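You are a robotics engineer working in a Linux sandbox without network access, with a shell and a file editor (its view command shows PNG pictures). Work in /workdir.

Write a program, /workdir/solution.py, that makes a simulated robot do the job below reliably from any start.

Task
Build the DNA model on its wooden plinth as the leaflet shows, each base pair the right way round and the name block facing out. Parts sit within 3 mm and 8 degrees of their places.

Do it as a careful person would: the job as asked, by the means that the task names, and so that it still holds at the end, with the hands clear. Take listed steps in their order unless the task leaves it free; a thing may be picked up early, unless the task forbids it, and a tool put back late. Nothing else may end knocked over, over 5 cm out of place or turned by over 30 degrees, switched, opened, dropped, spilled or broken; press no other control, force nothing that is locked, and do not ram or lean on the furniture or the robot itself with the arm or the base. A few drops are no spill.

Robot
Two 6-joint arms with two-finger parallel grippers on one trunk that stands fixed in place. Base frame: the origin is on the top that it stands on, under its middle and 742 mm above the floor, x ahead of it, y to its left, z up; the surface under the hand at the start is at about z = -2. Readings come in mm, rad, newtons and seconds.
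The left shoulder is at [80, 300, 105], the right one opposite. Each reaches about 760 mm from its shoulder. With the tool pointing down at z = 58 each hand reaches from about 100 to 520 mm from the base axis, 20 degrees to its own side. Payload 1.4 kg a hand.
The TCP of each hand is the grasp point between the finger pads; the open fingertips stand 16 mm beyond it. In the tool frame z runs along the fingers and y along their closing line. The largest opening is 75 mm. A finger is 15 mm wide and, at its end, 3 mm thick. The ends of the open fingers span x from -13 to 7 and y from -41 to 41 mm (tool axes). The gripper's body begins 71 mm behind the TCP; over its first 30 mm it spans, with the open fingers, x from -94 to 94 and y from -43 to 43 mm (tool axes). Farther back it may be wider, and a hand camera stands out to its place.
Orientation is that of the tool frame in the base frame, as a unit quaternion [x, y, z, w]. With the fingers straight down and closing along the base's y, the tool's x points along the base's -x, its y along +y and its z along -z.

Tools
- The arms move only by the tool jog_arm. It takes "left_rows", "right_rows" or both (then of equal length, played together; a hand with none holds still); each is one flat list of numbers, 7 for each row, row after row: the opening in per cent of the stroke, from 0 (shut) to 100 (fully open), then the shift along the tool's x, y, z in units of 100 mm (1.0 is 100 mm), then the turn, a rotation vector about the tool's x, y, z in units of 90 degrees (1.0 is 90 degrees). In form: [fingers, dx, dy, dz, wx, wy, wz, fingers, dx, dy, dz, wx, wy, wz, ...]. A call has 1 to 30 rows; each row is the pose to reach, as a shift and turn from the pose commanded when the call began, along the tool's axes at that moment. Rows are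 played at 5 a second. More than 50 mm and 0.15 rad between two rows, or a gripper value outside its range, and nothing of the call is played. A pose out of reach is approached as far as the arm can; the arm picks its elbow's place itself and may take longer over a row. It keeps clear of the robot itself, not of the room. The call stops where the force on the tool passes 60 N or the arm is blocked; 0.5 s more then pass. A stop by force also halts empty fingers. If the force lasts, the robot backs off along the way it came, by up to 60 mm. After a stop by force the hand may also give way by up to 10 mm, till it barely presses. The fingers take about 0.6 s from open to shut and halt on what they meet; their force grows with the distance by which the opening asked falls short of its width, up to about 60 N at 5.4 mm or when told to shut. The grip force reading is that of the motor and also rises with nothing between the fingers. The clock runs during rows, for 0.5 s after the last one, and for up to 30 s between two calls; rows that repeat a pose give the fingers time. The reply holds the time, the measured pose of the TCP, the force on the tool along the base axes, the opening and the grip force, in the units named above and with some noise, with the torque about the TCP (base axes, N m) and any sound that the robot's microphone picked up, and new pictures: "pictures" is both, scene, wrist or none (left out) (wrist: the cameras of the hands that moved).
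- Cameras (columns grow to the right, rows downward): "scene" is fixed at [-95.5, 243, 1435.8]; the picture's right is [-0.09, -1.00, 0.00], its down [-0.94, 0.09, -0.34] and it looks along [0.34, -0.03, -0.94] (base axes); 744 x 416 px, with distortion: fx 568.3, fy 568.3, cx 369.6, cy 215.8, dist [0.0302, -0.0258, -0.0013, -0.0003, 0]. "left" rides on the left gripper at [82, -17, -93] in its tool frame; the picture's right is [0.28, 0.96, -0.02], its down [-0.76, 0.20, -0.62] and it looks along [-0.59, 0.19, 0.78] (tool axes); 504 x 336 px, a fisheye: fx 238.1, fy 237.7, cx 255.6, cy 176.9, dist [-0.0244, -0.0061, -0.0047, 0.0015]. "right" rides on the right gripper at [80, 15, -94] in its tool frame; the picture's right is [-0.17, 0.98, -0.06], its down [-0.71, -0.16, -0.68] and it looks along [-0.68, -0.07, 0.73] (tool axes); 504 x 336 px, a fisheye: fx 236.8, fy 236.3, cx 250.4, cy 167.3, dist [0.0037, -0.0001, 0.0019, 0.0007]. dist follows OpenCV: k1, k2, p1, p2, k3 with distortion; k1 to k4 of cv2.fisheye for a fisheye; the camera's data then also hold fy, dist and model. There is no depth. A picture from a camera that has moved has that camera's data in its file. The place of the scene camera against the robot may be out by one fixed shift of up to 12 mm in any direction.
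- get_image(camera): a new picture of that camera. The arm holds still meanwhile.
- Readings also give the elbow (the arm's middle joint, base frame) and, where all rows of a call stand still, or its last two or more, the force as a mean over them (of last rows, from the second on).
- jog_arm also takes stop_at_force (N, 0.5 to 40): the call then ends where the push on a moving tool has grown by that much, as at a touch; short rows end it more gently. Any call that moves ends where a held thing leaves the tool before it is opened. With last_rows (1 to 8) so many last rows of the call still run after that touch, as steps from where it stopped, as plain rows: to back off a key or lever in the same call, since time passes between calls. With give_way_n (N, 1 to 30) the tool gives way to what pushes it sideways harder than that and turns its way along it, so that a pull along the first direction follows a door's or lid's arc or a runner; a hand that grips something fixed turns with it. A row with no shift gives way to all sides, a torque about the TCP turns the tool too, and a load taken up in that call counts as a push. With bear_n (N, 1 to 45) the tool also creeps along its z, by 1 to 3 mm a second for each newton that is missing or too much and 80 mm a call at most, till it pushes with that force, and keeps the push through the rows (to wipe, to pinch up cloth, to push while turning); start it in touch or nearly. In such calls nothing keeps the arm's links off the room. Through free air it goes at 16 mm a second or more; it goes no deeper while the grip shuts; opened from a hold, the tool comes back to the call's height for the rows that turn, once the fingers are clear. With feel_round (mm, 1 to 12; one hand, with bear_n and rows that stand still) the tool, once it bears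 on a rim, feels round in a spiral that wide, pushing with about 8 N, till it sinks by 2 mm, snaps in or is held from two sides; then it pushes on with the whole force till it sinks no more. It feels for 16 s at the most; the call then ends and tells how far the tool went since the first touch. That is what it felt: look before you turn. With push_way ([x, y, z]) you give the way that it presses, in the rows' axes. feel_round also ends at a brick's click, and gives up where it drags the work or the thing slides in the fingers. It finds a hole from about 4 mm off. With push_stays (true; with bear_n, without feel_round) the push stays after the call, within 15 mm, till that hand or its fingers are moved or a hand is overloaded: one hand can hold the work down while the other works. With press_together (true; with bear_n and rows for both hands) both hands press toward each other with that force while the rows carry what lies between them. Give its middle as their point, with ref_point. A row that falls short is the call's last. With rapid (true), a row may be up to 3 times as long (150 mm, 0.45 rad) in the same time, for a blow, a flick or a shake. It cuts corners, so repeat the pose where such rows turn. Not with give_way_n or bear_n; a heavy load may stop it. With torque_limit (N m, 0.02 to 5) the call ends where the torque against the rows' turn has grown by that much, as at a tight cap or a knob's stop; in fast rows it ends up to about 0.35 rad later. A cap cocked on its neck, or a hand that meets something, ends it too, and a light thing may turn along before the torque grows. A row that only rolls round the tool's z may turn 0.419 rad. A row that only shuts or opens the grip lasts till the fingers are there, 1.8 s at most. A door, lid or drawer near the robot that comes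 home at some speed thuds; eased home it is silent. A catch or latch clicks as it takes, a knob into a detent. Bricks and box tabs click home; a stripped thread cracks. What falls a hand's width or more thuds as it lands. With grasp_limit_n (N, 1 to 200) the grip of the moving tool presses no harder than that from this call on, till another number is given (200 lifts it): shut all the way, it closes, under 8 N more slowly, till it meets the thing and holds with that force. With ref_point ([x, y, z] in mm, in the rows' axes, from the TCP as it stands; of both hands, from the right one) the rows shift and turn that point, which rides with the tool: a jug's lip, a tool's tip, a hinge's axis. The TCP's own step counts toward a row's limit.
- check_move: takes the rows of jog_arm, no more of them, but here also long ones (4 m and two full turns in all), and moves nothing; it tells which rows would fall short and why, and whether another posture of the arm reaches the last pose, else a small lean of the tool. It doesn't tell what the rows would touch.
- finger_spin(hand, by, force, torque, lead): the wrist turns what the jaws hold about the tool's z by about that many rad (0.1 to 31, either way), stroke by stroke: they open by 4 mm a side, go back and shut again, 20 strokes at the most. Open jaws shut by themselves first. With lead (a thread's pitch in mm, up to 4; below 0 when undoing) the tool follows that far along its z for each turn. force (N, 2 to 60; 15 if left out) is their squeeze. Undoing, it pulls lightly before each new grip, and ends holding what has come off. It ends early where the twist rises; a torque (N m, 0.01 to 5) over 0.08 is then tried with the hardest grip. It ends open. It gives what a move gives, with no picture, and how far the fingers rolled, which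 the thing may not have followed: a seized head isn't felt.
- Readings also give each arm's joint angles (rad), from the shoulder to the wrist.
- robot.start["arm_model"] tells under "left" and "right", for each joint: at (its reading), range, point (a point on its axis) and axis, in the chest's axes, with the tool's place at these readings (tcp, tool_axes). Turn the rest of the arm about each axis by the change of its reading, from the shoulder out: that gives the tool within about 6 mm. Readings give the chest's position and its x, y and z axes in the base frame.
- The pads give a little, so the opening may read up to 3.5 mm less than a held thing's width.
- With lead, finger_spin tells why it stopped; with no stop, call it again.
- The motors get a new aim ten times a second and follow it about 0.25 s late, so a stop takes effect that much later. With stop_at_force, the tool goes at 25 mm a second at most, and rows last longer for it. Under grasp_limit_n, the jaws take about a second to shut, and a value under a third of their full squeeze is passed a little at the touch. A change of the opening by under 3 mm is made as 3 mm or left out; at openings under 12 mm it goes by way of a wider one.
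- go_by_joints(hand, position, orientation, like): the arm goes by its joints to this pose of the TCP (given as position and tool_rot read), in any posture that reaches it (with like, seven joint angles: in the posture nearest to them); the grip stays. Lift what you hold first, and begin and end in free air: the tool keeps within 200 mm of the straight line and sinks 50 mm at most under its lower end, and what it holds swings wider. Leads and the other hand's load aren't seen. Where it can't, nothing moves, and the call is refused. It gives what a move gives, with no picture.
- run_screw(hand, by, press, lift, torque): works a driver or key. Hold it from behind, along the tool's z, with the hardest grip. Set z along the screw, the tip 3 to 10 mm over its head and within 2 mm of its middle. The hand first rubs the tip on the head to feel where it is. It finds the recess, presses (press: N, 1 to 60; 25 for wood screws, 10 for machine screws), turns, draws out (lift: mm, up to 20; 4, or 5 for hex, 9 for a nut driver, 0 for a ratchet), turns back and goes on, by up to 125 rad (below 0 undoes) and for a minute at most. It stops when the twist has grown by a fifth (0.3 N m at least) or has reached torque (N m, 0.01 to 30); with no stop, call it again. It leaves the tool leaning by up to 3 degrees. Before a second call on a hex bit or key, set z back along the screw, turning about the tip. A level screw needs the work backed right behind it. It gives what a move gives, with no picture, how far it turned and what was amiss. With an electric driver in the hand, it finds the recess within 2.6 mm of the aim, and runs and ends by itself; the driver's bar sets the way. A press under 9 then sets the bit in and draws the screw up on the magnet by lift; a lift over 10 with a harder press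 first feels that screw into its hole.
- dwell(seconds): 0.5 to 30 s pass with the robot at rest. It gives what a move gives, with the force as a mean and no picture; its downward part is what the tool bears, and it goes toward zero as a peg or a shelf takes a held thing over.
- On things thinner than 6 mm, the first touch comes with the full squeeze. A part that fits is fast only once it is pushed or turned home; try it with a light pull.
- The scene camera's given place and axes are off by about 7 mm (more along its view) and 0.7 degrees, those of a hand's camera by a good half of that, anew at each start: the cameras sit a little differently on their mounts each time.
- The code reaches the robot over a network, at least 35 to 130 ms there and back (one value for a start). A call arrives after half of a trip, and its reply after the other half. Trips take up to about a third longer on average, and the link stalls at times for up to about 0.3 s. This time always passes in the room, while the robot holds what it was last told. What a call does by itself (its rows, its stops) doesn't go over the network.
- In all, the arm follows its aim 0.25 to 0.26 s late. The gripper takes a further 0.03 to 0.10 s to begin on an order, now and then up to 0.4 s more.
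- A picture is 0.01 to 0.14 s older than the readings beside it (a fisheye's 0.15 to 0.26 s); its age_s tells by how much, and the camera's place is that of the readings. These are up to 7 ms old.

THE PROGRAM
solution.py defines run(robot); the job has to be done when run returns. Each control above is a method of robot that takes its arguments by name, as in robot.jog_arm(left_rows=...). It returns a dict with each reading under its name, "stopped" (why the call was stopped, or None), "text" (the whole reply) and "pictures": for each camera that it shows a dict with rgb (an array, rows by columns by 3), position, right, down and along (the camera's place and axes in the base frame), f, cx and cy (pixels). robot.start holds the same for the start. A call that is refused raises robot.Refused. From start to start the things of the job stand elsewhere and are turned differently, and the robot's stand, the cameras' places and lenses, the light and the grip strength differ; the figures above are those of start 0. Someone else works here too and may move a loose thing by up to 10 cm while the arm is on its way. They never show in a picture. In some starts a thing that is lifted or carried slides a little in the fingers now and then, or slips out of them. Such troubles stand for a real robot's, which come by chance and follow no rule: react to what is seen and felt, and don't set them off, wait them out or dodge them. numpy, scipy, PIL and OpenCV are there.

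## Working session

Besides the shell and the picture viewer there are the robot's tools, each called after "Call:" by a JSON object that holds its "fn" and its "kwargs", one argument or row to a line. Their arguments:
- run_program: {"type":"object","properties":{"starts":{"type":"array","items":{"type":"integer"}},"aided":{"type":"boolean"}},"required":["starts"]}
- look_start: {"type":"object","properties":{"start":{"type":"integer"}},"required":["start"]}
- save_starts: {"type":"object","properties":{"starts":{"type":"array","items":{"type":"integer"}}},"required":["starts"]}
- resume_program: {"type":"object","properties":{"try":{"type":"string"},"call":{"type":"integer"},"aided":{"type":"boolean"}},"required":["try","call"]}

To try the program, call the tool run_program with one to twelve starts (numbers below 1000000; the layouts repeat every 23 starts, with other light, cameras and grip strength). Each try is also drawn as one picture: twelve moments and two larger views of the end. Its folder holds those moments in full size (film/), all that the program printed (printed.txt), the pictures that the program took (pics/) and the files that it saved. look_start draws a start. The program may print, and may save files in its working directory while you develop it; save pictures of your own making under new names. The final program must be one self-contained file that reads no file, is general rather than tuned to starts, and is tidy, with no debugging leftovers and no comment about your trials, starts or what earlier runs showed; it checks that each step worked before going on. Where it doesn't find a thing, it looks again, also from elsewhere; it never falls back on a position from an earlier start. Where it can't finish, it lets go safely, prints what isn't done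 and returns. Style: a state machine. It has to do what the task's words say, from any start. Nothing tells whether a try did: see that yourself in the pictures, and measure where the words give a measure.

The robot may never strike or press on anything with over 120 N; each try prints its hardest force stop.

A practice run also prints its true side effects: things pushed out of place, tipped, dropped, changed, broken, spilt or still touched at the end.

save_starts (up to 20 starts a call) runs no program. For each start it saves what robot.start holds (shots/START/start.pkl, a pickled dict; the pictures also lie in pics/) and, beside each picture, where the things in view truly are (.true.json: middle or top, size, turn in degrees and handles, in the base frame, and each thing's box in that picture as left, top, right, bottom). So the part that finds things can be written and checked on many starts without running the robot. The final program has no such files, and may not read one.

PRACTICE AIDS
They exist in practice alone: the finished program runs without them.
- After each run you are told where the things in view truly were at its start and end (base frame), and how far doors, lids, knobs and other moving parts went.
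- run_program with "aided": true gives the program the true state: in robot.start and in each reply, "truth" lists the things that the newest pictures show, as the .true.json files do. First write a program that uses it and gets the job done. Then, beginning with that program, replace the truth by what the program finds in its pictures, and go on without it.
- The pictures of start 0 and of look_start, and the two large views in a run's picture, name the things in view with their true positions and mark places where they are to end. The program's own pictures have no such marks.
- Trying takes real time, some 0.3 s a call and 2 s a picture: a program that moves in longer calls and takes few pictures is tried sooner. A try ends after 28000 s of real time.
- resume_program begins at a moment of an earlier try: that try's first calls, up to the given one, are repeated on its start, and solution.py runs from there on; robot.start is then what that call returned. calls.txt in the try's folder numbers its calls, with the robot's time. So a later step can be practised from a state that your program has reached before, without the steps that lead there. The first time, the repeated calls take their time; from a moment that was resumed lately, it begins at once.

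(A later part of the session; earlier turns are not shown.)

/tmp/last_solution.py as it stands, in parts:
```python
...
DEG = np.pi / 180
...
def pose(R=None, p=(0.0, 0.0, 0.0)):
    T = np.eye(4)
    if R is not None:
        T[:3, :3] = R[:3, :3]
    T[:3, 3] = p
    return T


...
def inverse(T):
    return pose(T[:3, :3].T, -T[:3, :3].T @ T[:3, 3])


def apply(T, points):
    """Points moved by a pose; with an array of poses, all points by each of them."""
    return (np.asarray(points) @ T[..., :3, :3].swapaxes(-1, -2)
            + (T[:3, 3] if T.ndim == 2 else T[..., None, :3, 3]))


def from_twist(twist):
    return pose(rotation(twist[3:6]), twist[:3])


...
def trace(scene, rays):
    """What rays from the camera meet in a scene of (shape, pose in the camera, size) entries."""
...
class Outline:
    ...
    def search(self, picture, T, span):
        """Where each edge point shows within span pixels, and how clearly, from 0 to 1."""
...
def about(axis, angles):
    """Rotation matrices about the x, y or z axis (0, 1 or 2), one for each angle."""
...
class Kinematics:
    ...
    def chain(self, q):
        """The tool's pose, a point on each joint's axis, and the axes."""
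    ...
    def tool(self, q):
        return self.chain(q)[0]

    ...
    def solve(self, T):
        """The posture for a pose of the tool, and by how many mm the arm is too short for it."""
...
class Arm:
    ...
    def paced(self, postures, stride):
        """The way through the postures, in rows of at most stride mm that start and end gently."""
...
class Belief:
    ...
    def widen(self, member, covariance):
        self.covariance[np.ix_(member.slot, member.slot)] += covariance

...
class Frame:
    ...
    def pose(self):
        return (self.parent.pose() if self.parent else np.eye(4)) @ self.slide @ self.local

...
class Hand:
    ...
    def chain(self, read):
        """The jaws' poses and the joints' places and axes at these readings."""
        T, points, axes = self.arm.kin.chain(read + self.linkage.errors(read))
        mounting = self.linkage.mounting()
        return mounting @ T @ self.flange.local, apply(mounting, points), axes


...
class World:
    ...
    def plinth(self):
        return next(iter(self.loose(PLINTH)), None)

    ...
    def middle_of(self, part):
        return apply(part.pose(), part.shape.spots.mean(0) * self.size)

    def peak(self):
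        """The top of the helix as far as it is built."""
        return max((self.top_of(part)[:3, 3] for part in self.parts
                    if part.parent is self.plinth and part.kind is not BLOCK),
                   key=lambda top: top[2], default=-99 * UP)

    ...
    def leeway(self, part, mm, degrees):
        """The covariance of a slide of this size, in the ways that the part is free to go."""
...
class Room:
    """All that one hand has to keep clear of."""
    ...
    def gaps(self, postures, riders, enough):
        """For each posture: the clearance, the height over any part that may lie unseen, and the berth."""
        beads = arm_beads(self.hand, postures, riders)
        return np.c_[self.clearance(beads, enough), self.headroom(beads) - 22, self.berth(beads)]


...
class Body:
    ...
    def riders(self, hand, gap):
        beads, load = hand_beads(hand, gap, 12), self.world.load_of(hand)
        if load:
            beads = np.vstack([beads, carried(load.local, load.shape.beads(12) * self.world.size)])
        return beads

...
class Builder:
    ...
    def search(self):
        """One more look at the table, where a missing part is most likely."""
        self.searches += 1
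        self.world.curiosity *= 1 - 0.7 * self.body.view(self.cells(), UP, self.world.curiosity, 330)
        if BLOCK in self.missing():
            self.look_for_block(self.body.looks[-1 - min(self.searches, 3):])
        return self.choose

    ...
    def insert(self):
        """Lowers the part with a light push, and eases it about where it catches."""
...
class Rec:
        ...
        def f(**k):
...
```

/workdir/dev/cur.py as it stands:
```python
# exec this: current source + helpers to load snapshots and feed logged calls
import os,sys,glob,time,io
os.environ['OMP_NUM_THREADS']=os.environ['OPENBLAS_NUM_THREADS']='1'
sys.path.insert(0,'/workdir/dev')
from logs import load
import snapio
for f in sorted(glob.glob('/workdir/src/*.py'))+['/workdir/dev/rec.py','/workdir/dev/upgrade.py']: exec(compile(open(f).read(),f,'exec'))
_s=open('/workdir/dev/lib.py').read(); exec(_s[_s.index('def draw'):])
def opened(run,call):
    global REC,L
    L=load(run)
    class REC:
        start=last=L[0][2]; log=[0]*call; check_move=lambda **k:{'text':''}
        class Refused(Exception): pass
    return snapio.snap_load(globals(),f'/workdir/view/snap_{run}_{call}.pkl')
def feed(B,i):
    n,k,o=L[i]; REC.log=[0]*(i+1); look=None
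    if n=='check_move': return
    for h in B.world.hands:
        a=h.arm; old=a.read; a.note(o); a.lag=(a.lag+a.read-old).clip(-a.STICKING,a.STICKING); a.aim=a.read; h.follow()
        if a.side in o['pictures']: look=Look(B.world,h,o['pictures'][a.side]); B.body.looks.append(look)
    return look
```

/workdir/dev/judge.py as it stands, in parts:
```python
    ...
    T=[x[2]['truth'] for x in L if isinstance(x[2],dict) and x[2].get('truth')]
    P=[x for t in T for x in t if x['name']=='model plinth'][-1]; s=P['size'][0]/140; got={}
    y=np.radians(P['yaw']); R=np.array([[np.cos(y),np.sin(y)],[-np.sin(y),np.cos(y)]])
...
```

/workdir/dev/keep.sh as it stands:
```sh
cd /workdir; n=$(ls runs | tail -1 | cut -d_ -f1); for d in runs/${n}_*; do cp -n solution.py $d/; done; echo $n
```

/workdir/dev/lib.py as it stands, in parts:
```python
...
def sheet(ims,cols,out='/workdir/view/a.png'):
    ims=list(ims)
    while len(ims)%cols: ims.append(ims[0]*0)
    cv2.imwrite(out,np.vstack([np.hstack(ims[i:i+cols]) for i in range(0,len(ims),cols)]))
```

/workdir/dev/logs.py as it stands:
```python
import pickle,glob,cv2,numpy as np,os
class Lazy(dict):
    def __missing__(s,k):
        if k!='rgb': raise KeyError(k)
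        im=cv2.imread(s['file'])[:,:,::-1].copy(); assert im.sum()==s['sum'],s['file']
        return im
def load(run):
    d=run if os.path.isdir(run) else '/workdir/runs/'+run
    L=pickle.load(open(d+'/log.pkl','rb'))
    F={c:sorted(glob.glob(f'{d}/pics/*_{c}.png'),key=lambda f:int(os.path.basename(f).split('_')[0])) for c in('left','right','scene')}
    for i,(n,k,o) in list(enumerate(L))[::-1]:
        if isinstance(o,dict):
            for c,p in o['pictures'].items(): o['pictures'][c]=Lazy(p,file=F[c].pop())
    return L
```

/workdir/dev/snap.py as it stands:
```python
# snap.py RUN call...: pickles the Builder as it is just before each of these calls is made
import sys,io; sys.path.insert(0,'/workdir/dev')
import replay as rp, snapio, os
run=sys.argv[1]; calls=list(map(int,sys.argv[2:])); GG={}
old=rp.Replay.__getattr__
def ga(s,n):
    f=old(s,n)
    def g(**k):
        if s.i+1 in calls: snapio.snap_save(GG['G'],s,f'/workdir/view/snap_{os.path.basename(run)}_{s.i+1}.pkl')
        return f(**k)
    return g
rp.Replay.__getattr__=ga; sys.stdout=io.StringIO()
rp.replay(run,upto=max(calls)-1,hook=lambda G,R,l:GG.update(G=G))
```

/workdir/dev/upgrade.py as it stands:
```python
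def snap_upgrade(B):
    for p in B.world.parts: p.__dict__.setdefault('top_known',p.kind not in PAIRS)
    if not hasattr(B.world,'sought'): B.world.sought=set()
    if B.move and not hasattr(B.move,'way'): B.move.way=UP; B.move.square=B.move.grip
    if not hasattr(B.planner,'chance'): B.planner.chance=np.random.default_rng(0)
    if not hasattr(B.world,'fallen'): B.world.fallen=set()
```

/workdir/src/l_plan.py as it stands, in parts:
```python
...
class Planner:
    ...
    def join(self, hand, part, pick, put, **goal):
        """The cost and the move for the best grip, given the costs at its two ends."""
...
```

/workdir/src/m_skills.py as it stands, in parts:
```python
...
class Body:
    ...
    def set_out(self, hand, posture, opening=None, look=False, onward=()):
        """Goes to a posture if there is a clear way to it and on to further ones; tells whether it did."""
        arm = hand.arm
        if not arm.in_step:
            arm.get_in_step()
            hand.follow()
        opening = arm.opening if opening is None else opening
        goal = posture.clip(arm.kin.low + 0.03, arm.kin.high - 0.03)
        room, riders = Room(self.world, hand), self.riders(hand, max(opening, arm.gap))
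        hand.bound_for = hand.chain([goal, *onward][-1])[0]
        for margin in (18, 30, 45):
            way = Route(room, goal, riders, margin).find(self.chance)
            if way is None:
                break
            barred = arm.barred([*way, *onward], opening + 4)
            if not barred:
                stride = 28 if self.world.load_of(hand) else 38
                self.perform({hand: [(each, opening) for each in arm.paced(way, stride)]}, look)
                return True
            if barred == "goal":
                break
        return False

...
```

```bash
cd /workdir && sh dev/keep.sh; grep -v -e SEARCH -e 'block guess' -e approach -e align -e insert -e 'direct cost' runs/027_start83/trace.txt | cut -c1-120 | head -24; echo; grep -v -e SEARCH -e 'block guess' -e 'direct cost' runs/027_start84/trace.txt | cut -c1-130 | grep -B26 -A6 -m1 Setback; grep -H Setback runs/027_start*/trace.txt | cut -c10-120
```

```text
027
  [9] lettering -1.00 0.66 0.16 1.00 [ -38.27 -123.66  155.08] 
[9] t=25 MOVE left name block [ 246. -183.   -4.] -> name block w 14.9 lean 5
  [23] slid name block 0.43 0.56 [ 4.72 -0.25  0.47] [ 0.3   3.3  -1.19] 
  [24] slid name block 0.34 0.50 [ 0.97  0.01 -1.78] [-1.25  1.9  -0.13] 
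  [31] slid name block 0.33 0.47 [4.55 0.22 1.04] [-0.25  3.01  0.4 ] 
  [32] slid name block 0.41 0.50 [-0.05 -0.04  0.69] [ 0.94 -0.12  0.36] 
  [40] slid name block 0.38 0.53 [ 0.01 -0.01  1.04] [ 0.07 -0.1   0.17] 
  [44] slid name block 0.42 0.51 [ 0.17  0.1  -0.66] [-0.09 -0.51 -0.45] 
  [49] slid name block 0.57 0.74 [-0.16 -0.13  0.3 ] [-0.16 -6.53 -0.67] 
  [52] slid name block 0.43 0.60 [ 1.23  0.21 -0.79] [0.15 3.14 1.14] 
  [54] slid name block 0.59 0.71 [7.07 0.08 0.85] [-0.04  5.59  0.1 ] 
  [56] slid name block 0.60 0.72 [1.54 0.04 0.69] [-0.    0.68 -0.34] 
  [57] slid name block 0.35 0.70 [ 0.06 -0.07 -0.17] [ 0.13 -0.64  0.13] 
  [63] slid name block 0.17 0.61 [-0.89 -0.12  0.95] [0.02 0.84 0.02] 
Setback: name block does not go home
  [66] slid name block 0.40 0.61 [-0.92  0.34 -1.45] [-0.2  -3.15  0.63] 
  [66] refuge [460. 400.] 0.00 0.00 
  [73] lettering -1.00 0.02 0.02 1.00 [  73.52 -134.14   93.34] 
  [75] lettering -1.00 0.00 0.00 1.00 [191.23 -68.34 204.92] 
  [77] lettering -1.00 0.00 0.00 1.00 [184.1  -24.92 308.77] 
[77] t=169 MOVE left name block [460. 400.  -4.] -> name block w 14.9 lean 0
  [79] slid name block 0.46 0.56 [ 7.97  0.35 -0.03] [ 0.04 -0.   -1.11] 
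  [80] slid name block 0.36 0.78 [15.28  0.28 -0.1 ] [-0.02 -0.01  1.73] 
  [87] slid name block 0.77 0.94 [ 0.33  0.38 -0.48] [-0.24 -0.38  0.66] 

  [11] lettering 1.00 0.00 0.00 1.00 [-115.92  181.28   99.46] 
  [15] lettering -1.00 0.28 0.03 1.00 [-103.45  -89.26  151.94] 
  [15] relay cost 3.45 direct 46.96 ideal 0.64 
[15] t=40 MOVE right name block [ 387. -198.   -9.] -> [120.  40.] w 15.3 lean 0
  [17] approach [-0.04 -1.39 34.09] F [-1.2  0.  -0.6] q 0.62/168 -!
  [18] approach [0.16 0.44 0.65] F [0.2 0.3 0.5] q 0.75/185 -!
[25] t=60 MOVE left name block [120.  40.  -9.] -> name block w 15.3 lean 0
  [29] approach [ 3.53  2.38 35.61] F [ 1.4  1.2 -0.2] q 0.64/107 0.80/650
  [30] approach [-0.18 -1.17 -1.63] F [-0.5  0.   0.5] q 0.53/178 0.72/552
  [35] align [-0.77 -0.31  8.74] [-0.23 -0.19  0.03] F [-1.6  0.9  0.2] q 0.63/97 0.93/552
  [36] align [-0.09  0.16  7.33] [-0.05 -0.44  0.26] F [-0.3  0.  -0.6] q 0.62/95 0.92/577
  [38] insert -3.00 [ 0.   -0.34  2.77] [ 0.03  0.11 -0.42] F [-0.1 -0.2  3.4] q 0.55/85 0.91/587
  [40] insert -3.00 [ 0.49 -0.4   0.51] [-0.09  0.14 -0.42] F [ 0.  -0.8  5.8] q 0.56/67 0.92/585
  [42] released [ 0.16 -0.25  0.53] [ 0.02 -0.39  0.6 ] [  0.16 -50.84] F [ 0.2 -0.2 -0.3] q 0.68/101 0.90/576
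[42] t=93 MOVE left rung [391. 145.  -9.] -> rung 1 w 15.3 lean 0
  [44] ADD rung [397. 198.  -9.] 0.13 
  [44] LOSE rung [391. 145. -10.] 19 
Setback: the rung is not where it was
[46] t=102 MOVE left rung [414. 336.  -9.] -> rung 1 w 15.3 lean 0
  [48] approach [-0.86 -0.32 33.83] F [-1.1  0.1 -0.9] q 0.94/315 -!
  [49] approach [0.84 0.52 1.28] F [ 0.6  0.1 -0.8] q 0.89/318 -!
  [54] align [-0.54 -1.3  10.69] [-0.2   0.29  0.12] F [ 0.8 -0.9 -0.2] q 0.91/304 0.94/517
  [55] align [-0.3  -0.86  9.22] [-0.09  0.1  -0.06] F [-0.9  0.2  0.6] q 0.91/303 0.93/507
  [57] insert -3.00 [0.04 0.13 0.52] [ 0.26 -0.22  0.21] F [ 1.3 -0.8  4.6] q 0.92/278 0.96/498
start82/trace.txt:Setback: the arm was stopped: stopped in row 8 (right hand): the held thing left the tool; th
start83/trace.txt:Setback: name block does not go home
start83/trace.txt:Setback: the arm was stopped: stopped in row 5 (left hand): the held thing left the tool; the
start83/trace.txt:Setback: the cap is not where it was
start84/trace.txt:Setback: the rung is not where it was
start85/trace.txt:Setback: the A-T pair is not where it was
start86/trace.txt:Setback: the arm was stopped: a row fell short
start97/trace.txt:Setback: the name block does not come to hang over its seat
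start98/trace.txt:Setback: the arm was stopped: stopped in row 13 (left hand): the held thing left the tool; th
```

```bash
cd /workdir && grep -v -e SEARCH -e 'block guess' -e 'direct cost' -e slid runs/027_start83/trace.txt | cut -c1-120 | sed -n 3,16p; echo; grep -v -e SEARCH -e 'direct cost' runs/027_start84/trace.txt | cut -c1-140 | grep -A34 'MOVE.* cap ' | head -60
```

```text
  [14] approach [ 0.44  2.31 32.78] F [-0.4  0.6  0.3] q 0.88/138 -!
  [15] approach [-0.48 -0.98 -1.71] F [ 0.  -1.1  0.5] q 0.93/89 -!
  [21] align [-0.69 -1.56  7.5 ] [-0.29  0.11  0.09] F [0.7 0.3 0.1] q 0.71/99 0.94/538
  [22] align [-0.44 -0.6   7.52] [-0.18  0.12  0.12] F [-0.5  0.8 -0.6] q 0.64/77 0.94/544
  [23] align [4.36 0.27 6.36] [ 0.63  3.45 -1.33] F [ 0.6 -0.3  1.1] q 0.56/73 0.94/501
  [24] align [3.86 0.74 6.62] [-1.64  0.93 -0.18] F [-0.7 -0.3  0.9] q 0.50/101 0.96/541
  [26] insert -0.62 [4.77 1.61 6.07] [ 0.65 -1.54  0.14] F [-0.1 -1.3  5.1] q 0.50/101 0.96/541
  [28] insert -1.58 [4.02 0.83 5.23] [ 0.43 -1.47 -0.29] F [-1.2 -1.4  5. ] q 0.51/81 0.96/555
  [30] insert -0.98 [4.03 0.99 5.38] [ 0.45 -1.59  0.1 ] F [-0.4  0.6  6.5] q 0.49/79 0.95/592
  [32] align [ 1.26  0.22 14.36] [1.26 0.01 0.64] F [-1.1  0.   3.2] q 0.50/108 0.94/536
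  [33] align [ 3.74 -0.07 14.39] [ 0.43 -0.58 -0.08] F [-1.1  1.7  8.1] q 0.48/70 0.92/530
  [34] align [ 3.69  0.15 14.92] [ 0.31 -1.29  0.18] F [-1.4  1.7 10.2] q 0.57/60 0.91/517
  [35] align [ 3.67  0.17 15.07] [ 0.38 -1.53  0.17] F [-1.4  1.6 11.7] q 0.57/60 0.92/520
  [37] insert 5.30 [ 4.49  0.34 12.37] [ 0.34 -1.51  0.24] F [-1.3  1.5  9.4] q 0.57/60 0.92/520

[327] t=687 MOVE right cap [ 409. -292.   -9.] -> [280. -20.] w 28.0 lean 0
  [331] approach [-0.36 -0.61 33.38] F [-1.6 -0.3 -0.3] q 0.97/71 -!
  [332] approach [-1.04 -0.2  -1.  ] F [-0.1  0.5  0.1] q 0.85/79 -!
  [338] slot -8.00 0.96 
[345] t=725 MOVE left cap [279. -20.  -9.] -> cap w 28.0 lean -20
  [349] approach [-0.06 -0.91 35.94] F [ 0.9 -2.   0.2] q 1.00/69 -!
  [350] approach [-0.69  0.6  -0.8 ] F [ 0.  -0.1 -0.3] q 0.88/76 -!
  [355] align [-0.63 -0.43  5.1 ] [ 0.24 -0.14 -0.08] F [ 0.9 -0.7  0.1] q 0.82/44 0.91/92
  [357] insert -3.00 [ 0.28 -0.43 -0.55] [0.55 0.08 0.13] F [0.6 0.1 2.3] q 0.78/41 0.91/91
  [359] released [ 0.21 -0.52 -0.73] [ 0.06 -0.04  0.1 ] [-0.74 -1.12] F [-0.5  0.  -0.8] q 0.96/57 0.86/102
  [359] thumb 33 -18.22 
  [364] thumb on [-1.29  1.04 -1.87] [-0.8 -0.6  4.6] 
  [366] insert 4.38 F [-0.5  0.2 -0.5] q 0.86/70 0.84/109
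  [369] thumb on [-0.93  1.14 -1.38] [ 0.9 -1.1  3.9] 
  [371] insert 0.19 F [ 0.4 -1.5 -1.5] q 0.89/66 0.82/104
  TEXT 373 heard: thud
  [377] inspect [133, 22, -29, -6, -33, -20, -39, -41, -48, -45, -45, -40, -34, -19, -57, -11, -64, -72, -69, -101, -19] 
  [377] LOSE cap [245. 173. 197.] 36 
  [377] LOSE G-C pair [244. 173. 189.] 61 
  [377] LOSE rung [245. 173. 179.] 25 
  [377] LOSE A-T pair [245. 173. 170.] 52 
  [377] LOSE rung [245. 173. 161.] 39 
  [377] LOSE A-T pair [245. 172. 152.] 92 
  [377] LOSE rung [245. 172. 143.] 82 
  [377] LOSE A-T pair [245. 172. 135.] 105 
  [377] LOSE rung [245. 172. 125.] 71 
  [377] LOSE G-C pair [245. 172. 117.] 109 
  [377] LOSE rung [245. 172. 107.] 70 
  [377] LOSE G-C pair [246. 172.  99.] 92 
  [377] LOSE rung [245. 172.  89.] 66 
  [377] LOSE G-C pair [246. 172.  81.] 102 
  [377] LOSE rung [245. 172.  71.] 78 
  [377] LOSE A-T pair [246. 171.  63.] 96 
  [377] LOSE rung [246. 172.  54.] 81 
  [381] ADD A-T pair [245. 191.  44.] 30.13 
  [393] ADD A-T pair [322. 388. -16.] 26.46 
The rung was not found.
Not done: rung 2 is not in; base pair 2 is not in; rung 3 is not in; base pair 3 is not in; rung 4 is not in; base pair 4 is not in; rung 5 
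```

```bash
cd /workdir && python dev/snap.py runs/027_start84 366 371 372 >/dev/null; cat > /tmp/a.py <<'E'
exec(open('dev/cur.py').read())
B=opened('027_start84',372); W=B.world
print([ (i,L[i][0],len(L[i][1].get('left_rows',[]))//7,len(L[i][1].get('right_rows',[]))//7) for i in range(369,376)])
print(L[373][2]['text'][-700:])
h=W.hands[0]; a=h.arm; T0=a.kin.tool(a.aim)
rows=np.reshape(L[373][1]['left_rows'],(-1,7))
P=np.array([a.kin.solve(T0@from_twist(np.r_[r[1:4]*100,r[4:]*90*DEG]))[0] for r in rows]); P=np.vstack([a.read,a.aim,P])
room=Room(W,h); print('peak',W.peak())
for p,g in zip(P,[0,0]+list(rows[:,0])):
    T=h.chain(p)[0]; print(T[:3,3].round(),T[:3,2].round(2),T[:3,1].round(2),g,room.gaps(p[None],B.body.riders(h,0),60)[0].round(),room.gaps(p[None],B.body.riders(h,75),60)[0].round())
E
python /tmp/a.py
```

```text
[(369, 'jog_arm', 4, 0), (370, 'jog_arm', 27, 0), (371, 'jog_arm', 5, 0), (372, 'check_move', 19, 0), (373, 'jog_arm', 14, 0), (374, 'check_move', 14, 0), (375, 'jog_arm', 13, 0)]
ft_contact_force: [-0.7, 0.3, -0.3]
left_torque: [-0.05, 0.04, -0.03]
left_finger_gap: 75.0
left_finger_force: 0.0
left_joint angles: [-0.335, -0.162, 0.0, 1.861, 1.435, 1.227, -0.791]
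left_elbow: [38.1, 292.0, 365.9]
right_position: [168.7, -429.2, 159.2]
right_tool_rot: [0.423, 0.905, -0.02, 0.033]
right_contact_force: [-0.2, 0.4, -1.0]
right_torque: [0.0, -0.02, -0.03]
right_finger_gap: 40.9
right_finger_force: 0.1
right_joint angles: [-0.866, -0.284, 0.0, 1.922, 1.428, 1.578, 0.009]
right_elbow: [25.0, -258.9, 358.2]
left joints allow a turn about the tool's z of: [1.222, -3.142]
chest position: [0.1, 0.0, 105.0]
chest axes: [[1.0, 0.0, 0.0], [0.0, 1.0, 0.0], [0.0, 0.0, 1.0]]
heard: thud
peak [244.6  173.05 219.54]
[239. 173. 249.] [ 0.34 -0.92 -0.17] [-0.06  0.16 -0.98] 0 [ 27. 144.  -8.] [ -9. 144. -22.]
[240. 173. 250.] [ 0.34 -0.93 -0.18] [-0.06  0.17 -0.98] 0 [ 28. 145.  -7.] [ -7. 145. -21.]
[240. 175. 254.] [ 0.32 -0.92 -0.21] [-0.06  0.2  -0.98] 100.0 [ 31. 149.  -0.] [ -5. 149. -15.]
[239. 181. 259.] [ 0.3  -0.91 -0.28] [-0.05  0.27 -0.96] 100.0 [ 34. 157.  11.] [ -1. 157.  -6.]
[242. 195. 258.] [ 0.25 -0.89 -0.37] [-0.02  0.38 -0.92] 100.0 [ 32. 164.  20.] [  8. 164.  -3.]
[254. 208. 253.] [ 0.24 -0.86 -0.44] [ 0.05  0.47 -0.88] 100.0 [ 29. 168.  23.] [ 25. 168.  -8.]
[269. 222. 246.] [ 0.26 -0.82 -0.51] [ 0.13  0.55 -0.83] 100.0 [ 35. 169.  16.] [ 35. 169. -15.]
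[282. 238. 238.] [ 0.27 -0.77 -0.58] [ 0.19  0.63 -0.75] 100.0 [ 40. 171.   7.] [ 47. 171.  -1.]
[293. 256. 229.] [ 0.28 -0.71 -0.65] [ 0.25  0.7  -0.67] 100.0 [ 49. 171.  -3.] [ 46. 171.  22.]
[299. 275. 220.] [ 0.28 -0.64 -0.72] [ 0.29  0.77 -0.57] 100.0 [ 54. 172.  16.] [ 46. 172.   8.]
[299. 294. 209.] [ 0.28 -0.55 -0.78] [ 0.32  0.82 -0.47] 100.0 [ 54. 172.  34.] [ 54. 164.   1.]
[290. 313. 197.] [ 0.26 -0.47 -0.85] [ 0.36  0.86 -0.37] 100.0 [ 54. 168.  43.] [ 54. 154.  15.]
[270. 331. 180.] [ 0.21 -0.38 -0.9 ] [ 0.4   0.87 -0.28] 100.0 [ 53. 151.  43.] [ 53. 140.  28.]
[255. 341. 165.] [ 0.18 -0.34 -0.92] [ 0.43  0.87 -0.23] 100.0 [ 52. 136.  41.] [ 52. 127.  26.]
[258. 347. 155.] [ 0.19 -0.32 -0.93] [ 0.44  0.87 -0.21] 100.0 [ 52. 125.  44.] [ 52. 117.  29.]
[258. 347. 155.] [ 0.19 -0.32 -0.93] [ 0.44  0.87 -0.21] 100.0 [ 52. 125.  44.] [ 52. 117.  29.]
```

```bash
cd /workdir && cat > /tmp/e.py <<'E'
import sys; sys.path.insert(0,'dev'); from ed import *
sub('m','''        room, riders = Room(self.world, hand), self.riders(hand, max(opening, arm.gap))
''','''        room, riders = Room(self.world, hand), self.riders(hand, max(opening, arm.gap))
        under_way, on_arrival = opening, []
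        if opening > arm.opening + 1 and room.gaps(arm.read[None], riders, 12)[0, 0] < 11:
            under_way, on_arrival, riders = arm.opening, [(goal, opening)] * 3, self.riders(hand, arm.gap)
''')
sub('m','''[(each, opening) for each in arm.paced(way, stride)]}''','''[(each, under_way) for each in arm.paced(way, stride)] + on_arrival}''')
E
python /tmp/e.py; python dev/snap.py runs/027_start83 14 >/dev/null; cat > /tmp/a.py <<'E'
exec(open('dev/cur.py').read())
B=opened('027_start83',14); W=B.world
import glob
def truth(i,name='name block'):
    for t in L[i][2].get('truth',[]):
        if name in str(t.get('name','')): return t
print(truth(21))
fs=sorted(glob.glob('runs/027_start83/pics/*left.png')); print(len(fs),fs[8:12])
ims=[]
for i in (20,22,23,24,35,73):
    ims.append(np.asarray(L[i][2]['pictures']['left']['rgb'])[:, :, :].copy())
ims=[cv2.resize(im[90:270,130:380] if k<5 else im,(500,360),interpolation=cv2.INTER_CUBIC) for k,im in enumerate(ims)]
sheet(ims,3)
E
python /tmp/a.py
```

```text
{'name': 'name block', 'centre': [283.0, 231.0, 32.0], 'size': [65.0, 15.0, 19.0], 'yaw': -89.0, 'tilt': 0, 'foot_top_z': [23.0, 42.0]}
188 ['runs/027_start83/pics/027_left.png', 'runs/027_start83/pics/028_left.png', 'runs/027_start83/pics/030_left.png', 'runs/027_start83/pics/031_left.png']
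```

View /workdir/view/a.png

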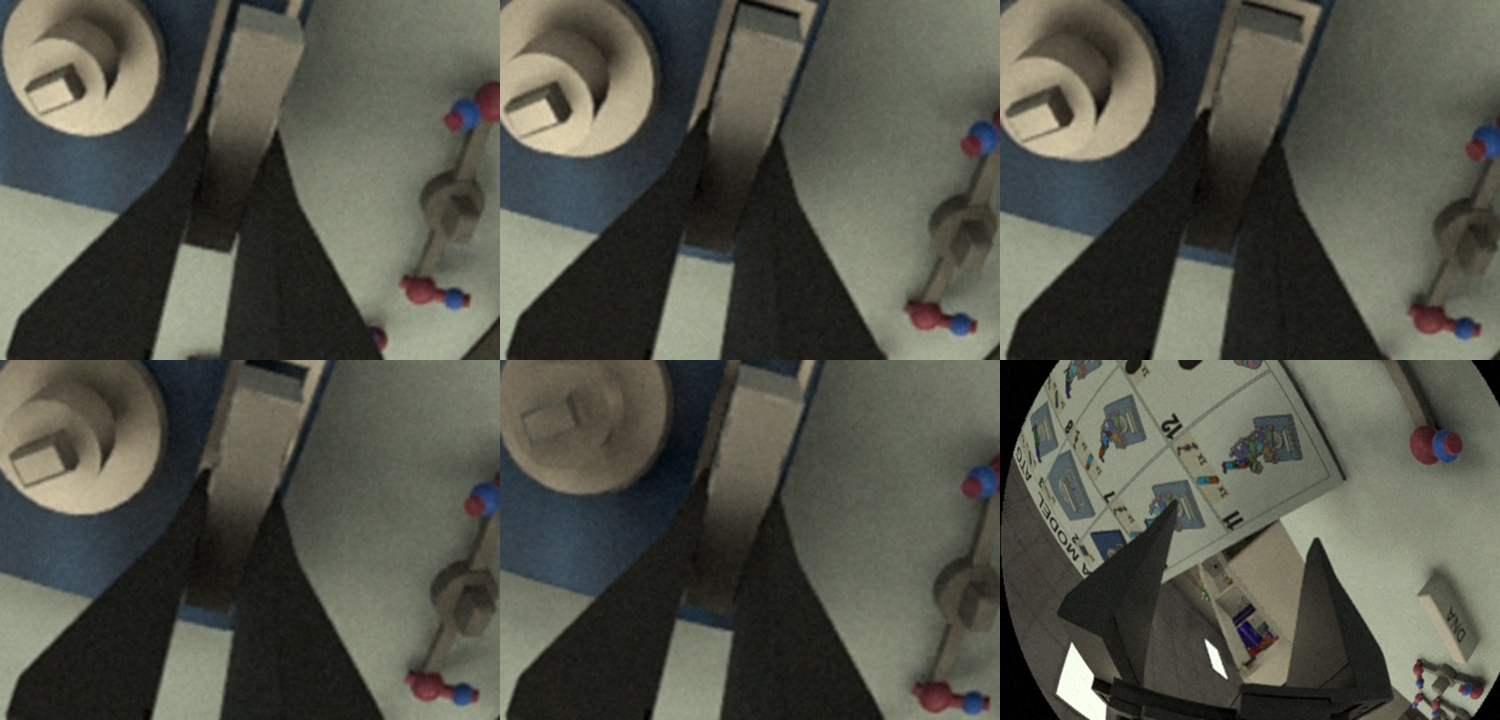

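```bash
cd /workdir && for r in runs/02[2-7]_start*; do n=$(grep -c 'slid name block' $r/trace.txt); [ $n -gt 0 ] && echo $r $(awk '/MOVE/{m=1} /approach/{h=1} /released|refuge|LOSE name|Setback/{h=0} /slid name block/{s=$0; getline; if (h && $0 !~ /approach/) {split(s,a," "); printf "%s %s>%s ",a[1],a[5],a[6]}}' $r/trace.txt); done | cut -c6-150; sed -n 118,240p src/d_view.py
```

```text
022_start49
022_start52 [19] 0.65>0.87
022_start61 [33] 0.74>0.87
022_start65 [24] 0.82>0.93 [34] 0.81>0.92
022_start68 [19] 0.70>0.91
023_start49 [25] 0.58>0.69 [42] 0.75>0.84
023_start69 [18] 0.43>0.77 [21] 0.56>0.80 [22] 0.60>0.88 [26] 0.66>0.75 [30] 0.79>0.87 [36] 0.68>0.83 [57] 0.68>0.81
024_start70
024_start71
024_start72
024_start74 [19] 0.40>0.54
025_start70 [95] 0.55>0.90 [99] 0.48>0.66
025_start72
025_start76 [44] 0.63>0.79 [62] 0.80>0.90 [190] 0.68>0.80
025_start77
025_start78 [28] 0.38>0.67 [46] 0.36>0.84
025_start79 [211] 0.89>0.98
026_start72 [262] 0.57>0.67
026_start76
026_start80
027_start81
027_start83 [23] 0.43>0.56 [24] 0.34>0.50 [31] 0.33>0.47 [40] 0.38>0.53 [44] 0.42>0.51 [49] 0.57>0.74 [52] 0.43>0.60 [54] 0.59>0.71 [56] 0.60>0.7
027_start86
027_start87 [31] 0.82>0.92 [35] 0.58>0.70 [47] 0.45>0.55 [48] 0.60>0.74 [54] 0.47>0.59
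027_start88 [26] 0.72>0.88
027_start92 [19] 0.84>0.99
027_start95
027_start97 [20] 0.59>0.68 [23] 0.52>0.63 [32] 0.31>0.59 [33] 0.40>0.50 [40] 0.37>0.63 [80] 0.54>0.65 [81] 0.61>0.73
        shade = np.where(entry < 0, 1.0, 0.62 + 0.38 * upward.clip(-0.3))
        colour = PAINT[material] * shade[..., None]
        step, wide_step = colour[2] - colour[1], colour[4] - colour[3]
        # Of two pale faces either may look lighter; only grey plastic is never lighter than the table.
        pale = (np.isin(material, (WHITE, TABLE, STEEL, GREY)).all(0)
                & ((entry[1] != entry[2]) | ((normal[1] * normal[2]).sum(1) < 0.8)))
        either_way = pale & (material == WHITE).any(0)
        step[either_way] = wide_step[either_way] = 0.35
        good = ((depth[0] > far - 1.5) & (depth[1:3].min(0) > far - 8.0)
                & ((entry[1:3] == number) & (solid[1:3] == solids)).any(0)
                & (material != UNKNOWN).all(0) & (material[1:3] == material[3:5]).all(0)
                & (np.linalg.norm([step, wide_step], axis=2) > least_step).all(0))
        self.points, self.across, self.step = points[good] * size, across[good], wide_step[good]
        self.pale, self.either_way = pale[good], either_way[good]
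        self.pixels_per_mm = picture.focal[0] / far[good]
        # To a level view, tops show the room's sheen rather than their own colour.
        glancing = ((entry >= 0) & (upward > 0.98))[1:3].any(0) & (seen @ up > -0.3 * far)
        self.trust = (np.select([pale, material[1] == material[2]], [0.4, 0.25], 1.0) * (1 - 0.7 * glancing))[good]
        self.solids = solids[good]  # DEBUG

    def _probe(self):
        """Weights that turn a colour difference into a share of the expected step."""
        probe = self.step - 0.6 * self.step.mean(1, keepdims=True)
        return probe / (probe * self.step).sum(1, keepdims=True)

    def hunt(self, picture, T, covariance):
        """The twist, of many drawn from the covariance, that lays most points on their edges."""
        chance = np.random.default_rng(0)
        some = chance.permutation(len(self.points))[:80]
        points, across, probe = self.points[some], self.across[some], self._probe()[some]
        best = mean = np.zeros(6)
        for reach in (3.5, 3.0, 2.5, 2.0, 1.5):
            twists = np.vstack([best, chance.multivariate_normal(mean, covariance, 300)])
            turns = Rotation.from_rotvec(twists[:, 3:]).as_matrix()
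            pixels = picture.pixels(apply(T, points @ turns.transpose(0, 2, 1) + twists[:, None, :3]))
            step = picture.sample(pixels + reach * across) - picture.sample(pixels - reach * across)
            step = (step * probe).sum(2)
            score = np.where(self.either_way[some], np.abs(step), step).clip(0, 0.6) @ self.trust[some]
            elite = twists[np.argsort(-score)[:20]]
            best, mean, covariance = elite[0], elite[:8].mean(0), np.cov(elite.T) + 0.05 * covariance
        return best

    def search(self, picture, T, span):
        """Where each edge point shows within span pixels, and how clearly, from 0 to 1."""
        pixels = picture.pixels(apply(T, self.points))
        offsets = np.arange(-span - 3.5, span + 3.51, 0.5)
        line = pixels[:, None] + offsets[:, None] * self.across[:, None]
        stretch = np.where(self.pale, 2.0, 0.6) * self.pixels_per_mm
        along = self.across[:, None, ::-1] * (1, -1) * stretch.clip(0.8)[:, None, None]
        colours = np.mean([picture.sample(line + share * along) for share in np.linspace(-1, 1, 5)], axis=0)
        profile = np.einsum("nkc,nc->nk", colours, self._probe())
        slope = (profile[:, 4:] - profile[:, :-4] + profile[:, 3:-1] - profile[:, 1:-3]) / 3
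        slope[self.either_way] = np.abs(slope[self.either_way])
        # A faint edge stands out from the soft shadows around it by being sharp.
        slope[self.pale] = 2.5 * white_tophat(slope[self.pale], size=(1, 13))
        peak, before, after = slope[:, 5:-5], slope[:, 4:-6], slope[:, 6:-4]
        offsets = offsets[7:-7]
        score = np.minimum(peak, 0.4) * (1 - 0.5 * (offsets / (span + 0.5)) ** 2)
        score = np.where((peak >= before) & (peak > after), score, 0.0)
        rows, best = np.arange(len(pixels)), score.argmax(1)
        peak, before, after = peak[rows, best], before[rows, best], after[rows, best]
        fine = 0.25 * (after - before) / np.maximum(2 * peak - before - after, 1e-6)
        clarity = (score[rows, best] > 0) * (peak > 0.09) * np.minimum(peak / 0.2, 1.0)
        return pixels + (offsets[best] + fine.clip(-0.5, 0.5))[:, None] * self.across, clarity

    def misfit(self, picture, T, targets):
        """Each point's distance from its edge in pixels, and its slope by a twist of the body."""
        seen = apply(T, self.points)
        nudged = picture.pixels(seen + 0.01 * np.vstack([np.zeros(3), T[:3, :3].T])[:, None])
        off = ((nudged - targets) * self.across).sum(2)
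        slope = (off[1:] - off[0]).T / 0.01
        return off[0], np.hstack([slope, np.cross(self.points, slope)])


class Fit:
    """A body's pose in the camera, fitted to the picture from a guess with a known covariance."""

    EDGE_NOISE = 0.35
    FEWEST_POINTS = 14

    def __init__(self, picture, scene, number, up, covariance, hunt=False):
        scene = list(scene)
        shape, guess, self.size = scene[number]
        self.pose, self.quality, self.count = guess, 0.0, 0
        stiffness = np.linalg.inv(covariance)
        for spans in ((), (3, 2), (2,)) if hunt else ((4, 3, 2), (2,)):
            scene[number] = (shape, self.pose, self.size)
            self.outline = outline = Outline(picture, scene, number, up)
            if len(outline.points) < self.FEWEST_POINTS:
                return
            if not spans:
                self.pose = guess @ from_twist(outline.hunt(picture, guess, covariance))
            for span in spans:
                targets, clarity = outline.search(picture, self.pose, span)
                for width in (0.6 * span, 0.3 * span):
                    off, slope = outline.misfit(picture, self.pose, targets)
                    weight = clarity * outline.trust / (1 + (off / width) ** 2) ** 2 / width ** 2
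                    drift = to_twist(inverse(guess) @ self.pose)
                    twist = np.linalg.solve((slope.T * weight) @ slope + stiffness,
                                            -(slope.T * weight) @ off - stiffness @ drift)
                    self.pose = self.pose @ from_twist(twist)
        off, slope = outline.misfit(picture, self.pose, targets)
        weight = clarity * outline.trust / (1 + (off / 0.6) ** 2) ** 2
        # Neighbouring points share their errors, so many of them count for only a few.
        weight /= self.EDGE_NOISE ** 2 * max(1.0, weight.sum() / 25)
        self.information, self.pull = (slope.T * weight) @ slope, -(slope.T * weight) @ off
        self.covariance = np.linalg.inv(self.information + stiffness)
        self.matched = (clarity > 0) & (np.abs(off) < 0.7 + 0.3 * outline.pixels_per_mm)
        self.count = len(off)
        self.quality = self.matched @ outline.trust / outline.trust.sum()

    def merit(self):
        return (self.quality - 0.6) * self.count

    def turned(self, yaw):
        """The same fit for a body that looks alike after this turn about its z."""
        twin, change = copy.copy(self), adjoint(turn(z=yaw))
        twin.pose, twin.pull = self.pose @ turn(z=yaw), change.T @ self.pull
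        twin.information = change.T @ self.information @ change
        twin.covariance = change.T @ self.covariance @ change
        return twin
```

```bash
cd /workdir && grep -H -E 'slid (rung|A-T|G-C|cap)' runs/027_start*/trace.txt runs/022_start*/trace.txt | sed 's/runs\///; s/_start/:/; s/\/trace.txt://' | cut -c1-100 | head -40; sed -n 1,118p src/d_view.py
```

```text
027:84  [285] slid rung 0.08 0.81 [-3.86  2.61  0.75] [-0.02  0.29 -0.89] 
027:85  [213] slid A-T pair 0.61 0.79 [-1.    0.33 -0.03] [-0.02  0.33  0.01] 
027:85  [238] slid A-T pair 0.87 0.95 [-0.72 -0.24 -0.5 ] [ 0.26  0.42 -0.24] 
027:87  [344] slid cap 0.63 0.73 [1.93 0.63 3.7 ] [-0.31  0.37  0.11] 
027:87  [345] slid cap 0.39 0.55 [-1.51 -0.47 -2.27] [ 1.81 -2.98 -0.19] 
027:88  [196] slid A-T pair 0.79 0.87 [-2.16  0.17 -0.41] [0.09 0.67 0.39] 
027:88  [275] slid A-T pair 0.65 0.79 [-1.07 -0.61 -0.98] [-0.06  0.39 -0.15] 
027:92  [102] slid G-C pair 0.71 0.79 [ 0.03 -0.05  0.05] [-0.34 -0.23 -0.18] 
027:95  [305] slid cap 0.19 0.74 [ 6.09  0.03 -1.03] [ 0.   -0.03  1.64] 
027:97  [176] slid rung 0.16 0.79 [-1.89  3.58  0.39] [0.   0.09 0.34] 
027:97  [287] slid A-T pair 0.82 0.92 [-0.11 -0.   -0.05] [ 0.16  0.52 -0.21] 
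027:97  [297] slid A-T pair 0.38 0.78 [-0.86  1.43  5.59] [-0.14  1.45 -0.16] 
027:97  [301] slid A-T pair 0.57 0.92 [ 0.37 -1.48 -5.84] [ 0.78 -0.61  0.22] 
027:98  [292] slid rung 0.37 0.95 [-4.86 -0.22  0.19] [ 0.05 -0.04 -0.11] 
022:51  [255] slid A-T pair 0.89 0.98 [-3.5  -0.65 -0.77] [ 0.17  0.99 -0.94] 
022:51  [264] slid A-T pair 0.48 0.94 [11.63 -0.16 -0.27] [ 0.14  4.49 -1.39] 
022:52  [299] slid A-T pair 0.25 0.70 [ 0.19  0.25 -1.34] [1.14 1.99 0.42] 
022:52  [301] slid A-T pair 0.91 1.00 [-1.8   0.44 -0.08] [-3.33 -1.12  1.87] 
022:56  [183] slid rung 0.57 0.86 [-2.84 -1.4   0.52] [ 0.01  0.02 -0.02] 
022:56  [274] slid A-T pair 0.81 0.89 [ 1.21 -0.39  0.72] [ 0.06 -0.46 -0.48] 
022:65  [260] slid A-T pair 0.82 0.93 [-1.31 -0.5  -0.98] [ 0.23  0.8  -0.21] 
022:67  [210] slid A-T pair 0.57 0.74 [-1.6   0.49 -0.12] [0.13 0.43 0.08] 
022:67  [321] slid G-C pair 0.43 0.73 [ 1.83  0.72 -0.81] [ 0.13 -0.56 -0.04] 
022:68  [144] slid G-C pair 0.74 0.84 [ 0.76  0.24 -0.7 ] [-0.13 -0.88 -0.64] 
022:68  [198] slid A-T pair 0.58 0.74 [-1.7  -0.55 -1.53] [ 0.22  1.2  -0.52] 
022:68  [247] slid A-T pair 0.74 0.84 [-1.48 -0.58 -1.12] [ 0.03  0.45 -0.11] 
022:68  [251] slid A-T pair 0.83 0.91 [-0.88 -0.23 -0.91] [-0.3   1.23 -0.48] 
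022:68  [255] slid rung 0.18 0.85 [ 1.11 -3.13 -2.49] [-0.05 -0.04  0.24] 
022:68  [256] slid rung 0.56 0.76 [-2.41  3.35 -0.06] [ 0.09 -0.07 -0.49] 
# ---------------------------------------------------------------------------
# Pictures, and fitting the models' edges to them
# ---------------------------------------------------------------------------


class Picture:
    """One hand-camera picture with its fisheye lens, balanced on the table's white."""

    def __init__(self, data):
        self.focal = np.array([data["f"], data.get("fy", data["f"])])
        self.centre = np.array([data["cx"], data["cy"]])
        self.distortion = np.asarray(data["dist"], float)
        self.raw = np.asarray(data["rgb"], np.float32)
        self.size = np.array(self.raw.shape[1::-1])
        u, _, vt = np.linalg.svd(np.c_[data["right"], data["down"], data["along"]])
        self.read_pose = pose(u @ vt, data["position"])
        self.rgb = None

    def _bent(self, angle):
        return angle * np.polyval(np.r_[self.distortion[::-1], 1.0], angle ** 2)

    def pixels(self, points):
        r = np.maximum(np.hypot(points[..., 0], points[..., 1]), 1e-9)
        stretch = self._bent(np.arctan2(r, points[..., 2]).clip(0, 1.5)) / r
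        return points[..., :2] * stretch[..., None] * self.focal + self.centre

    def rays(self, pixels):
        flat = (np.asarray(pixels, float) - self.centre) / self.focal
        grid = np.linspace(0, 1.5, 400)
        angle = np.interp(np.linalg.norm(flat, axis=-1), self._bent(grid), grid)[..., None]
        return np.concatenate([unit(flat) * np.sin(angle), np.cos(angle)], axis=-1)

    def inside(self, pixels, margin=4):
        """Whether pixels lie within the frame and within the lens's round field."""
        framed = ((pixels >= margin) & (pixels <= self.size - 1 - margin)).all(-1)
        return framed & (np.linalg.norm(pixels - self.centre, axis=-1) < 0.49 * self.size[0] - margin)

    def sample(self, pixels):
        grid = pixels.astype(np.float32)
        return cv2.remap(self.rgb, grid[..., 0], grid[..., 1], cv2.INTER_CUBIC,
                         borderMode=cv2.BORDER_REPLICATE)

    def balance(self, camera, white):
        """Takes the bright, colourless stretch of the near table as white, if it shows."""
        pixels = np.mgrid[0:self.size[0]:6, 0:self.size[1]:6].reshape(2, -1).T
        steep = (self.rays(pixels) @ camera[2, :3] < -0.45) & self.inside(pixels)
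        colours = self.raw[pixels[steep, 1], pixels[steep, 0]]
        colours = colours[colours.min(1) > 0.62 * colours.max(1)]
        if len(colours) > 20:
            low, high = np.percentile(colours.sum(1), (72, 96))
            bright = colours[(colours.sum(1) >= low) & (colours.sum(1) <= high)]
            white = np.maximum(np.median(bright, axis=0), 20.0)
        self.rgb = self.raw / white.astype(np.float32)
        return white

    def materials(self, scene, step):
        """What a scene would show at every step-th pixel."""
        grid = np.indices(self.size // step).T * step + (step - 1) / 2
        shown = trace(scene, self.rays(grid.reshape(-1, 2)))[3].reshape(grid.shape[:2])
        return np.where(self.inside(grid), shown, UNKNOWN)


def colour_masks(rgb):
    """For each material, the pixels that could show it."""
    hue, saturation, value = cv2.split(cv2.cvtColor(cv2.GaussianBlur(rgb, (0, 0), 0.7), cv2.COLOR_RGB2HSV))
    coloured = (saturation > 0.3) & (saturation * value > 0.09)
    hues = {RED: (335, 372), ORANGE: (0, 34), YELLOW: (32, 72), GREEN: (85, 170), BLUE: (200, 243),
            PURPLE: (240, 300)}
    masks = {material: coloured & ((hue - low) % 360 < high - low) for material, (low, high) in hues.items()}
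    masks[WOOD] = (saturation > 0.18) & (saturation * value > 0.07) & (np.abs(hue - 25) < 21)
    smooth = cv2.GaussianBlur(value, (0, 0), 1.0)
    around = cv2.morphologyEx(smooth, cv2.MORPH_CLOSE, np.ones((61, 61), np.uint8))
    masks[STEEL] = ~coloured
    bluish = (saturation > 0.06) & (np.abs(hue - 215) < 45)
    masks[GREY] = (~coloured & (value > 0.2 * around)) * (0.5 * (value < 0.8 * around) + 0.5 * bluish)
    masks[TABLE] = ~coloured & (smooth > 0.7 * around) & (smooth > 0.5)
    masks[BLACK] = ~coloured & (value < 0.42 * around) & (around > 0.55)
    return masks


def trace(scene, rays):
    """What rays from the camera meet in a scene of (shape, pose in the camera, size) entries."""
    depth, entry = np.full(len(rays), np.inf), np.full(len(rays), -1)
    solid, material = np.full(len(rays), -1), np.full(len(rays), TABLE)
    normal = np.zeros((len(rays), 3))
    for number, (shape, T, size) in enumerate(scene):
        near = np.flatnonzero(T[:3, 3] @ T[:3, 3] - (rays @ T[:3, 3]) ** 2 < (shape.reach * size) ** 2)
        if not len(near):
            continue
        ray, far, which, facing = shape.cast(inverse(T)[:3, 3] / size, rays[near] @ T[:3, :3])
        nearer = far * size < depth[near[ray]]
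        ray = near[ray[nearer]]
        depth[ray], entry[ray], solid[ray] = far[nearer] * size, number, which[nearer]
        material[ray], normal[ray] = shape.material[which[nearer]], facing[nearer] @ T[:3, :3].T
    return depth, entry, solid, material, normal


class Outline:
    """The edge points of one scene entry that should show, and the colour step across each."""

    def __init__(self, picture, scene, number, up, least_step=0.2):
        shape, T, size = scene[number]
        points, ways, solids = shape.contour(inverse(T)[:3, 3] / size)
        seen = apply(T, points * size)
        pixels = picture.pixels(seen)
        framed = np.flatnonzero(picture.inside(pixels))
        cells = np.floor(pixels[framed] / 2.0) @ (1, 1000) + solids[framed] * 1e6
        keep = framed[np.unique(cells, return_index=True)[1]]
        points, seen, pixels, solids = points[keep], seen[keep], pixels[keep], solids[keep]
        across = unit(picture.pixels(seen + 0.1 * ways[keep] @ T[:3, :3].T) - pixels)[:, ::-1] * (1, -1)
        probes = pixels + np.array([0.0, -0.4, 0.4, -2.0, 2.0])[:, None, None] * across
        depth, entry, solid, material, normal = (
            a.reshape(5, len(points), *a.shape[1:])
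            for a in trace(scene, picture.rays(probes.reshape(-1, 2))))
        far, upward = np.linalg.norm(seen, axis=1), normal @ up
        # The upright faces of the plinth's steel fittings mirror its wood.
        material[(material == STEEL) & (upward < 0.3)] = WOOD
        shade = np.where(entry < 0, 1.0, 0.62 + 0.38 * upward.clip(-0.3))
```

```bash
cd /workdir && cat > dev/inhand.py <<'E'
# python dev/inhand.py [snap]: believed vs true offset of the held block (first trip to the frame)
import sys,re,subprocess
exec(open('dev/cur.py').read())
def DEBUG(*a):
    if a[0]=='slid': OUT.append('s')
runs=[r[5:] for r in sorted(glob.glob('runs/027_*'))]+['023_start69','024_start74','024_start71','022_start65','022_start61','022_start52']
if len(sys.argv)>2: runs=runs[int(sys.argv[2])::2]
for run in runs:
    t=open(f'runs/{run}/trace.txt').read(); t=t[t.index('-> name block'):]
    first=int(re.search(r'\[(\d+)\] align',t)[1])-1; last=min(int(re.search(r'\[(\d+)\] (released|refuge)',t)[1])-2,first+14)
    if sys.argv[1]=='snap': subprocess.run(['python','dev/snap.py','runs/'+run,str(first)],capture_output=True); continue
    B=opened(run,first); W=B.world; b=B.move.part; OUT=[]
    for i in range(first,last+1):
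        lk=feed(B,i,True)
        if not lk: continue
        tr={x['name']:x for x in L[i][2]['truth']}
        if 'name block' not in tr or 'model plinth' not in tr: continue
        p=tr['model plinth']; true=np.subtract(tr['name block']['centre'],p['centre'])@about(2,p['yaw']*DEG)
        e=apply(inverse(W.plinth.pose()),W.middle_of(b))-true; f=lk.fits.get(b) or lk.misfits.get(b)
        OUT.append('%+.0f(%.0f%s) '%(e[0],f.quality*100,'!'*(b not in lk.fits)))
    print(run[4:],''.join(OUT))
E
python - <<'E'
s=open('/workdir/dev/cur.py').read()
s=s.replace("def feed(B,i):","def feed(B,i,widen=False):").replace("        if a.side in o['pictures']:","        if a.side in o['pictures'] and widen: W=B.world; W.belief.widen(W.handled,W.leeway(W.handled,0.3,0.3))\n        if a.side in o['pictures']:")
open('/workdir/dev/cur.py','w').write(s)
E
(python dev/inhand.py snap 0 & python dev/inhand.py snap 1; wait); (python dev/inhand.py t 0 & python dev/inhand.py t 1; wait) 2>&1 | sort
```

```text
start52 s+4(90) s+4(91) +3(86) +4(94) +4(92) +4(87) +4(92) +4(89) 
start61 +4(92) +3(84) +4(82) s+3(87) +2(85) +2(90) 
start65 +3(91) +4(91) +3(89) +4(91) 
start69 s+2(76) +2(84) +1(82) s+1(75) +3(79) +3(63) +3(62) +3(70) +1(62) +2(57) +2(76) +2(79) +3(71) 
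start71 +4(95) s+4(95) +4(96) +4(96) s+3(93) +3(94) 
start74 +3(76) +3(78) s+3(54) 
start81 +4(94) s+5(75) +5(46) 
start82 +3(93) +4(98) +4(82) +5(83) +4(89) +4(87) 
start83 +3(83) +3(71) +4(66) +4(50) +3(57) +2(64) +2(72) +2(76) +2(79) +2(80) +2(73) 
start84 +2(87) +3(63) +3(61) +4(56) s-5(51) -5(54) 
start85 +3(91) +3(95) +3(85) 
start86 +3(91) +4(85) 
start87 s+3(92) +2(67) +3(73) +3(48) +3(54) +3(48) s+8(68) +8(41!) +8(47) s+10(68) +11(39!) +10(42!) s+10(51) 
start88 +3(96) +3(86) +3(87) 
start92 +3(79) +3(83) +3(96) 
start95 +1(61) -0(88) +1(78) +1(82) +1(82) +1(65) +2(75) 
start97 s+3(68) s+9(58) +8(50) s+11(49) +10(45) s+10(45) +10(46) s+15(48) +14(49) s+5(74) s+5(80) 
start98 +3(69) +3(80) +3(48) 
```

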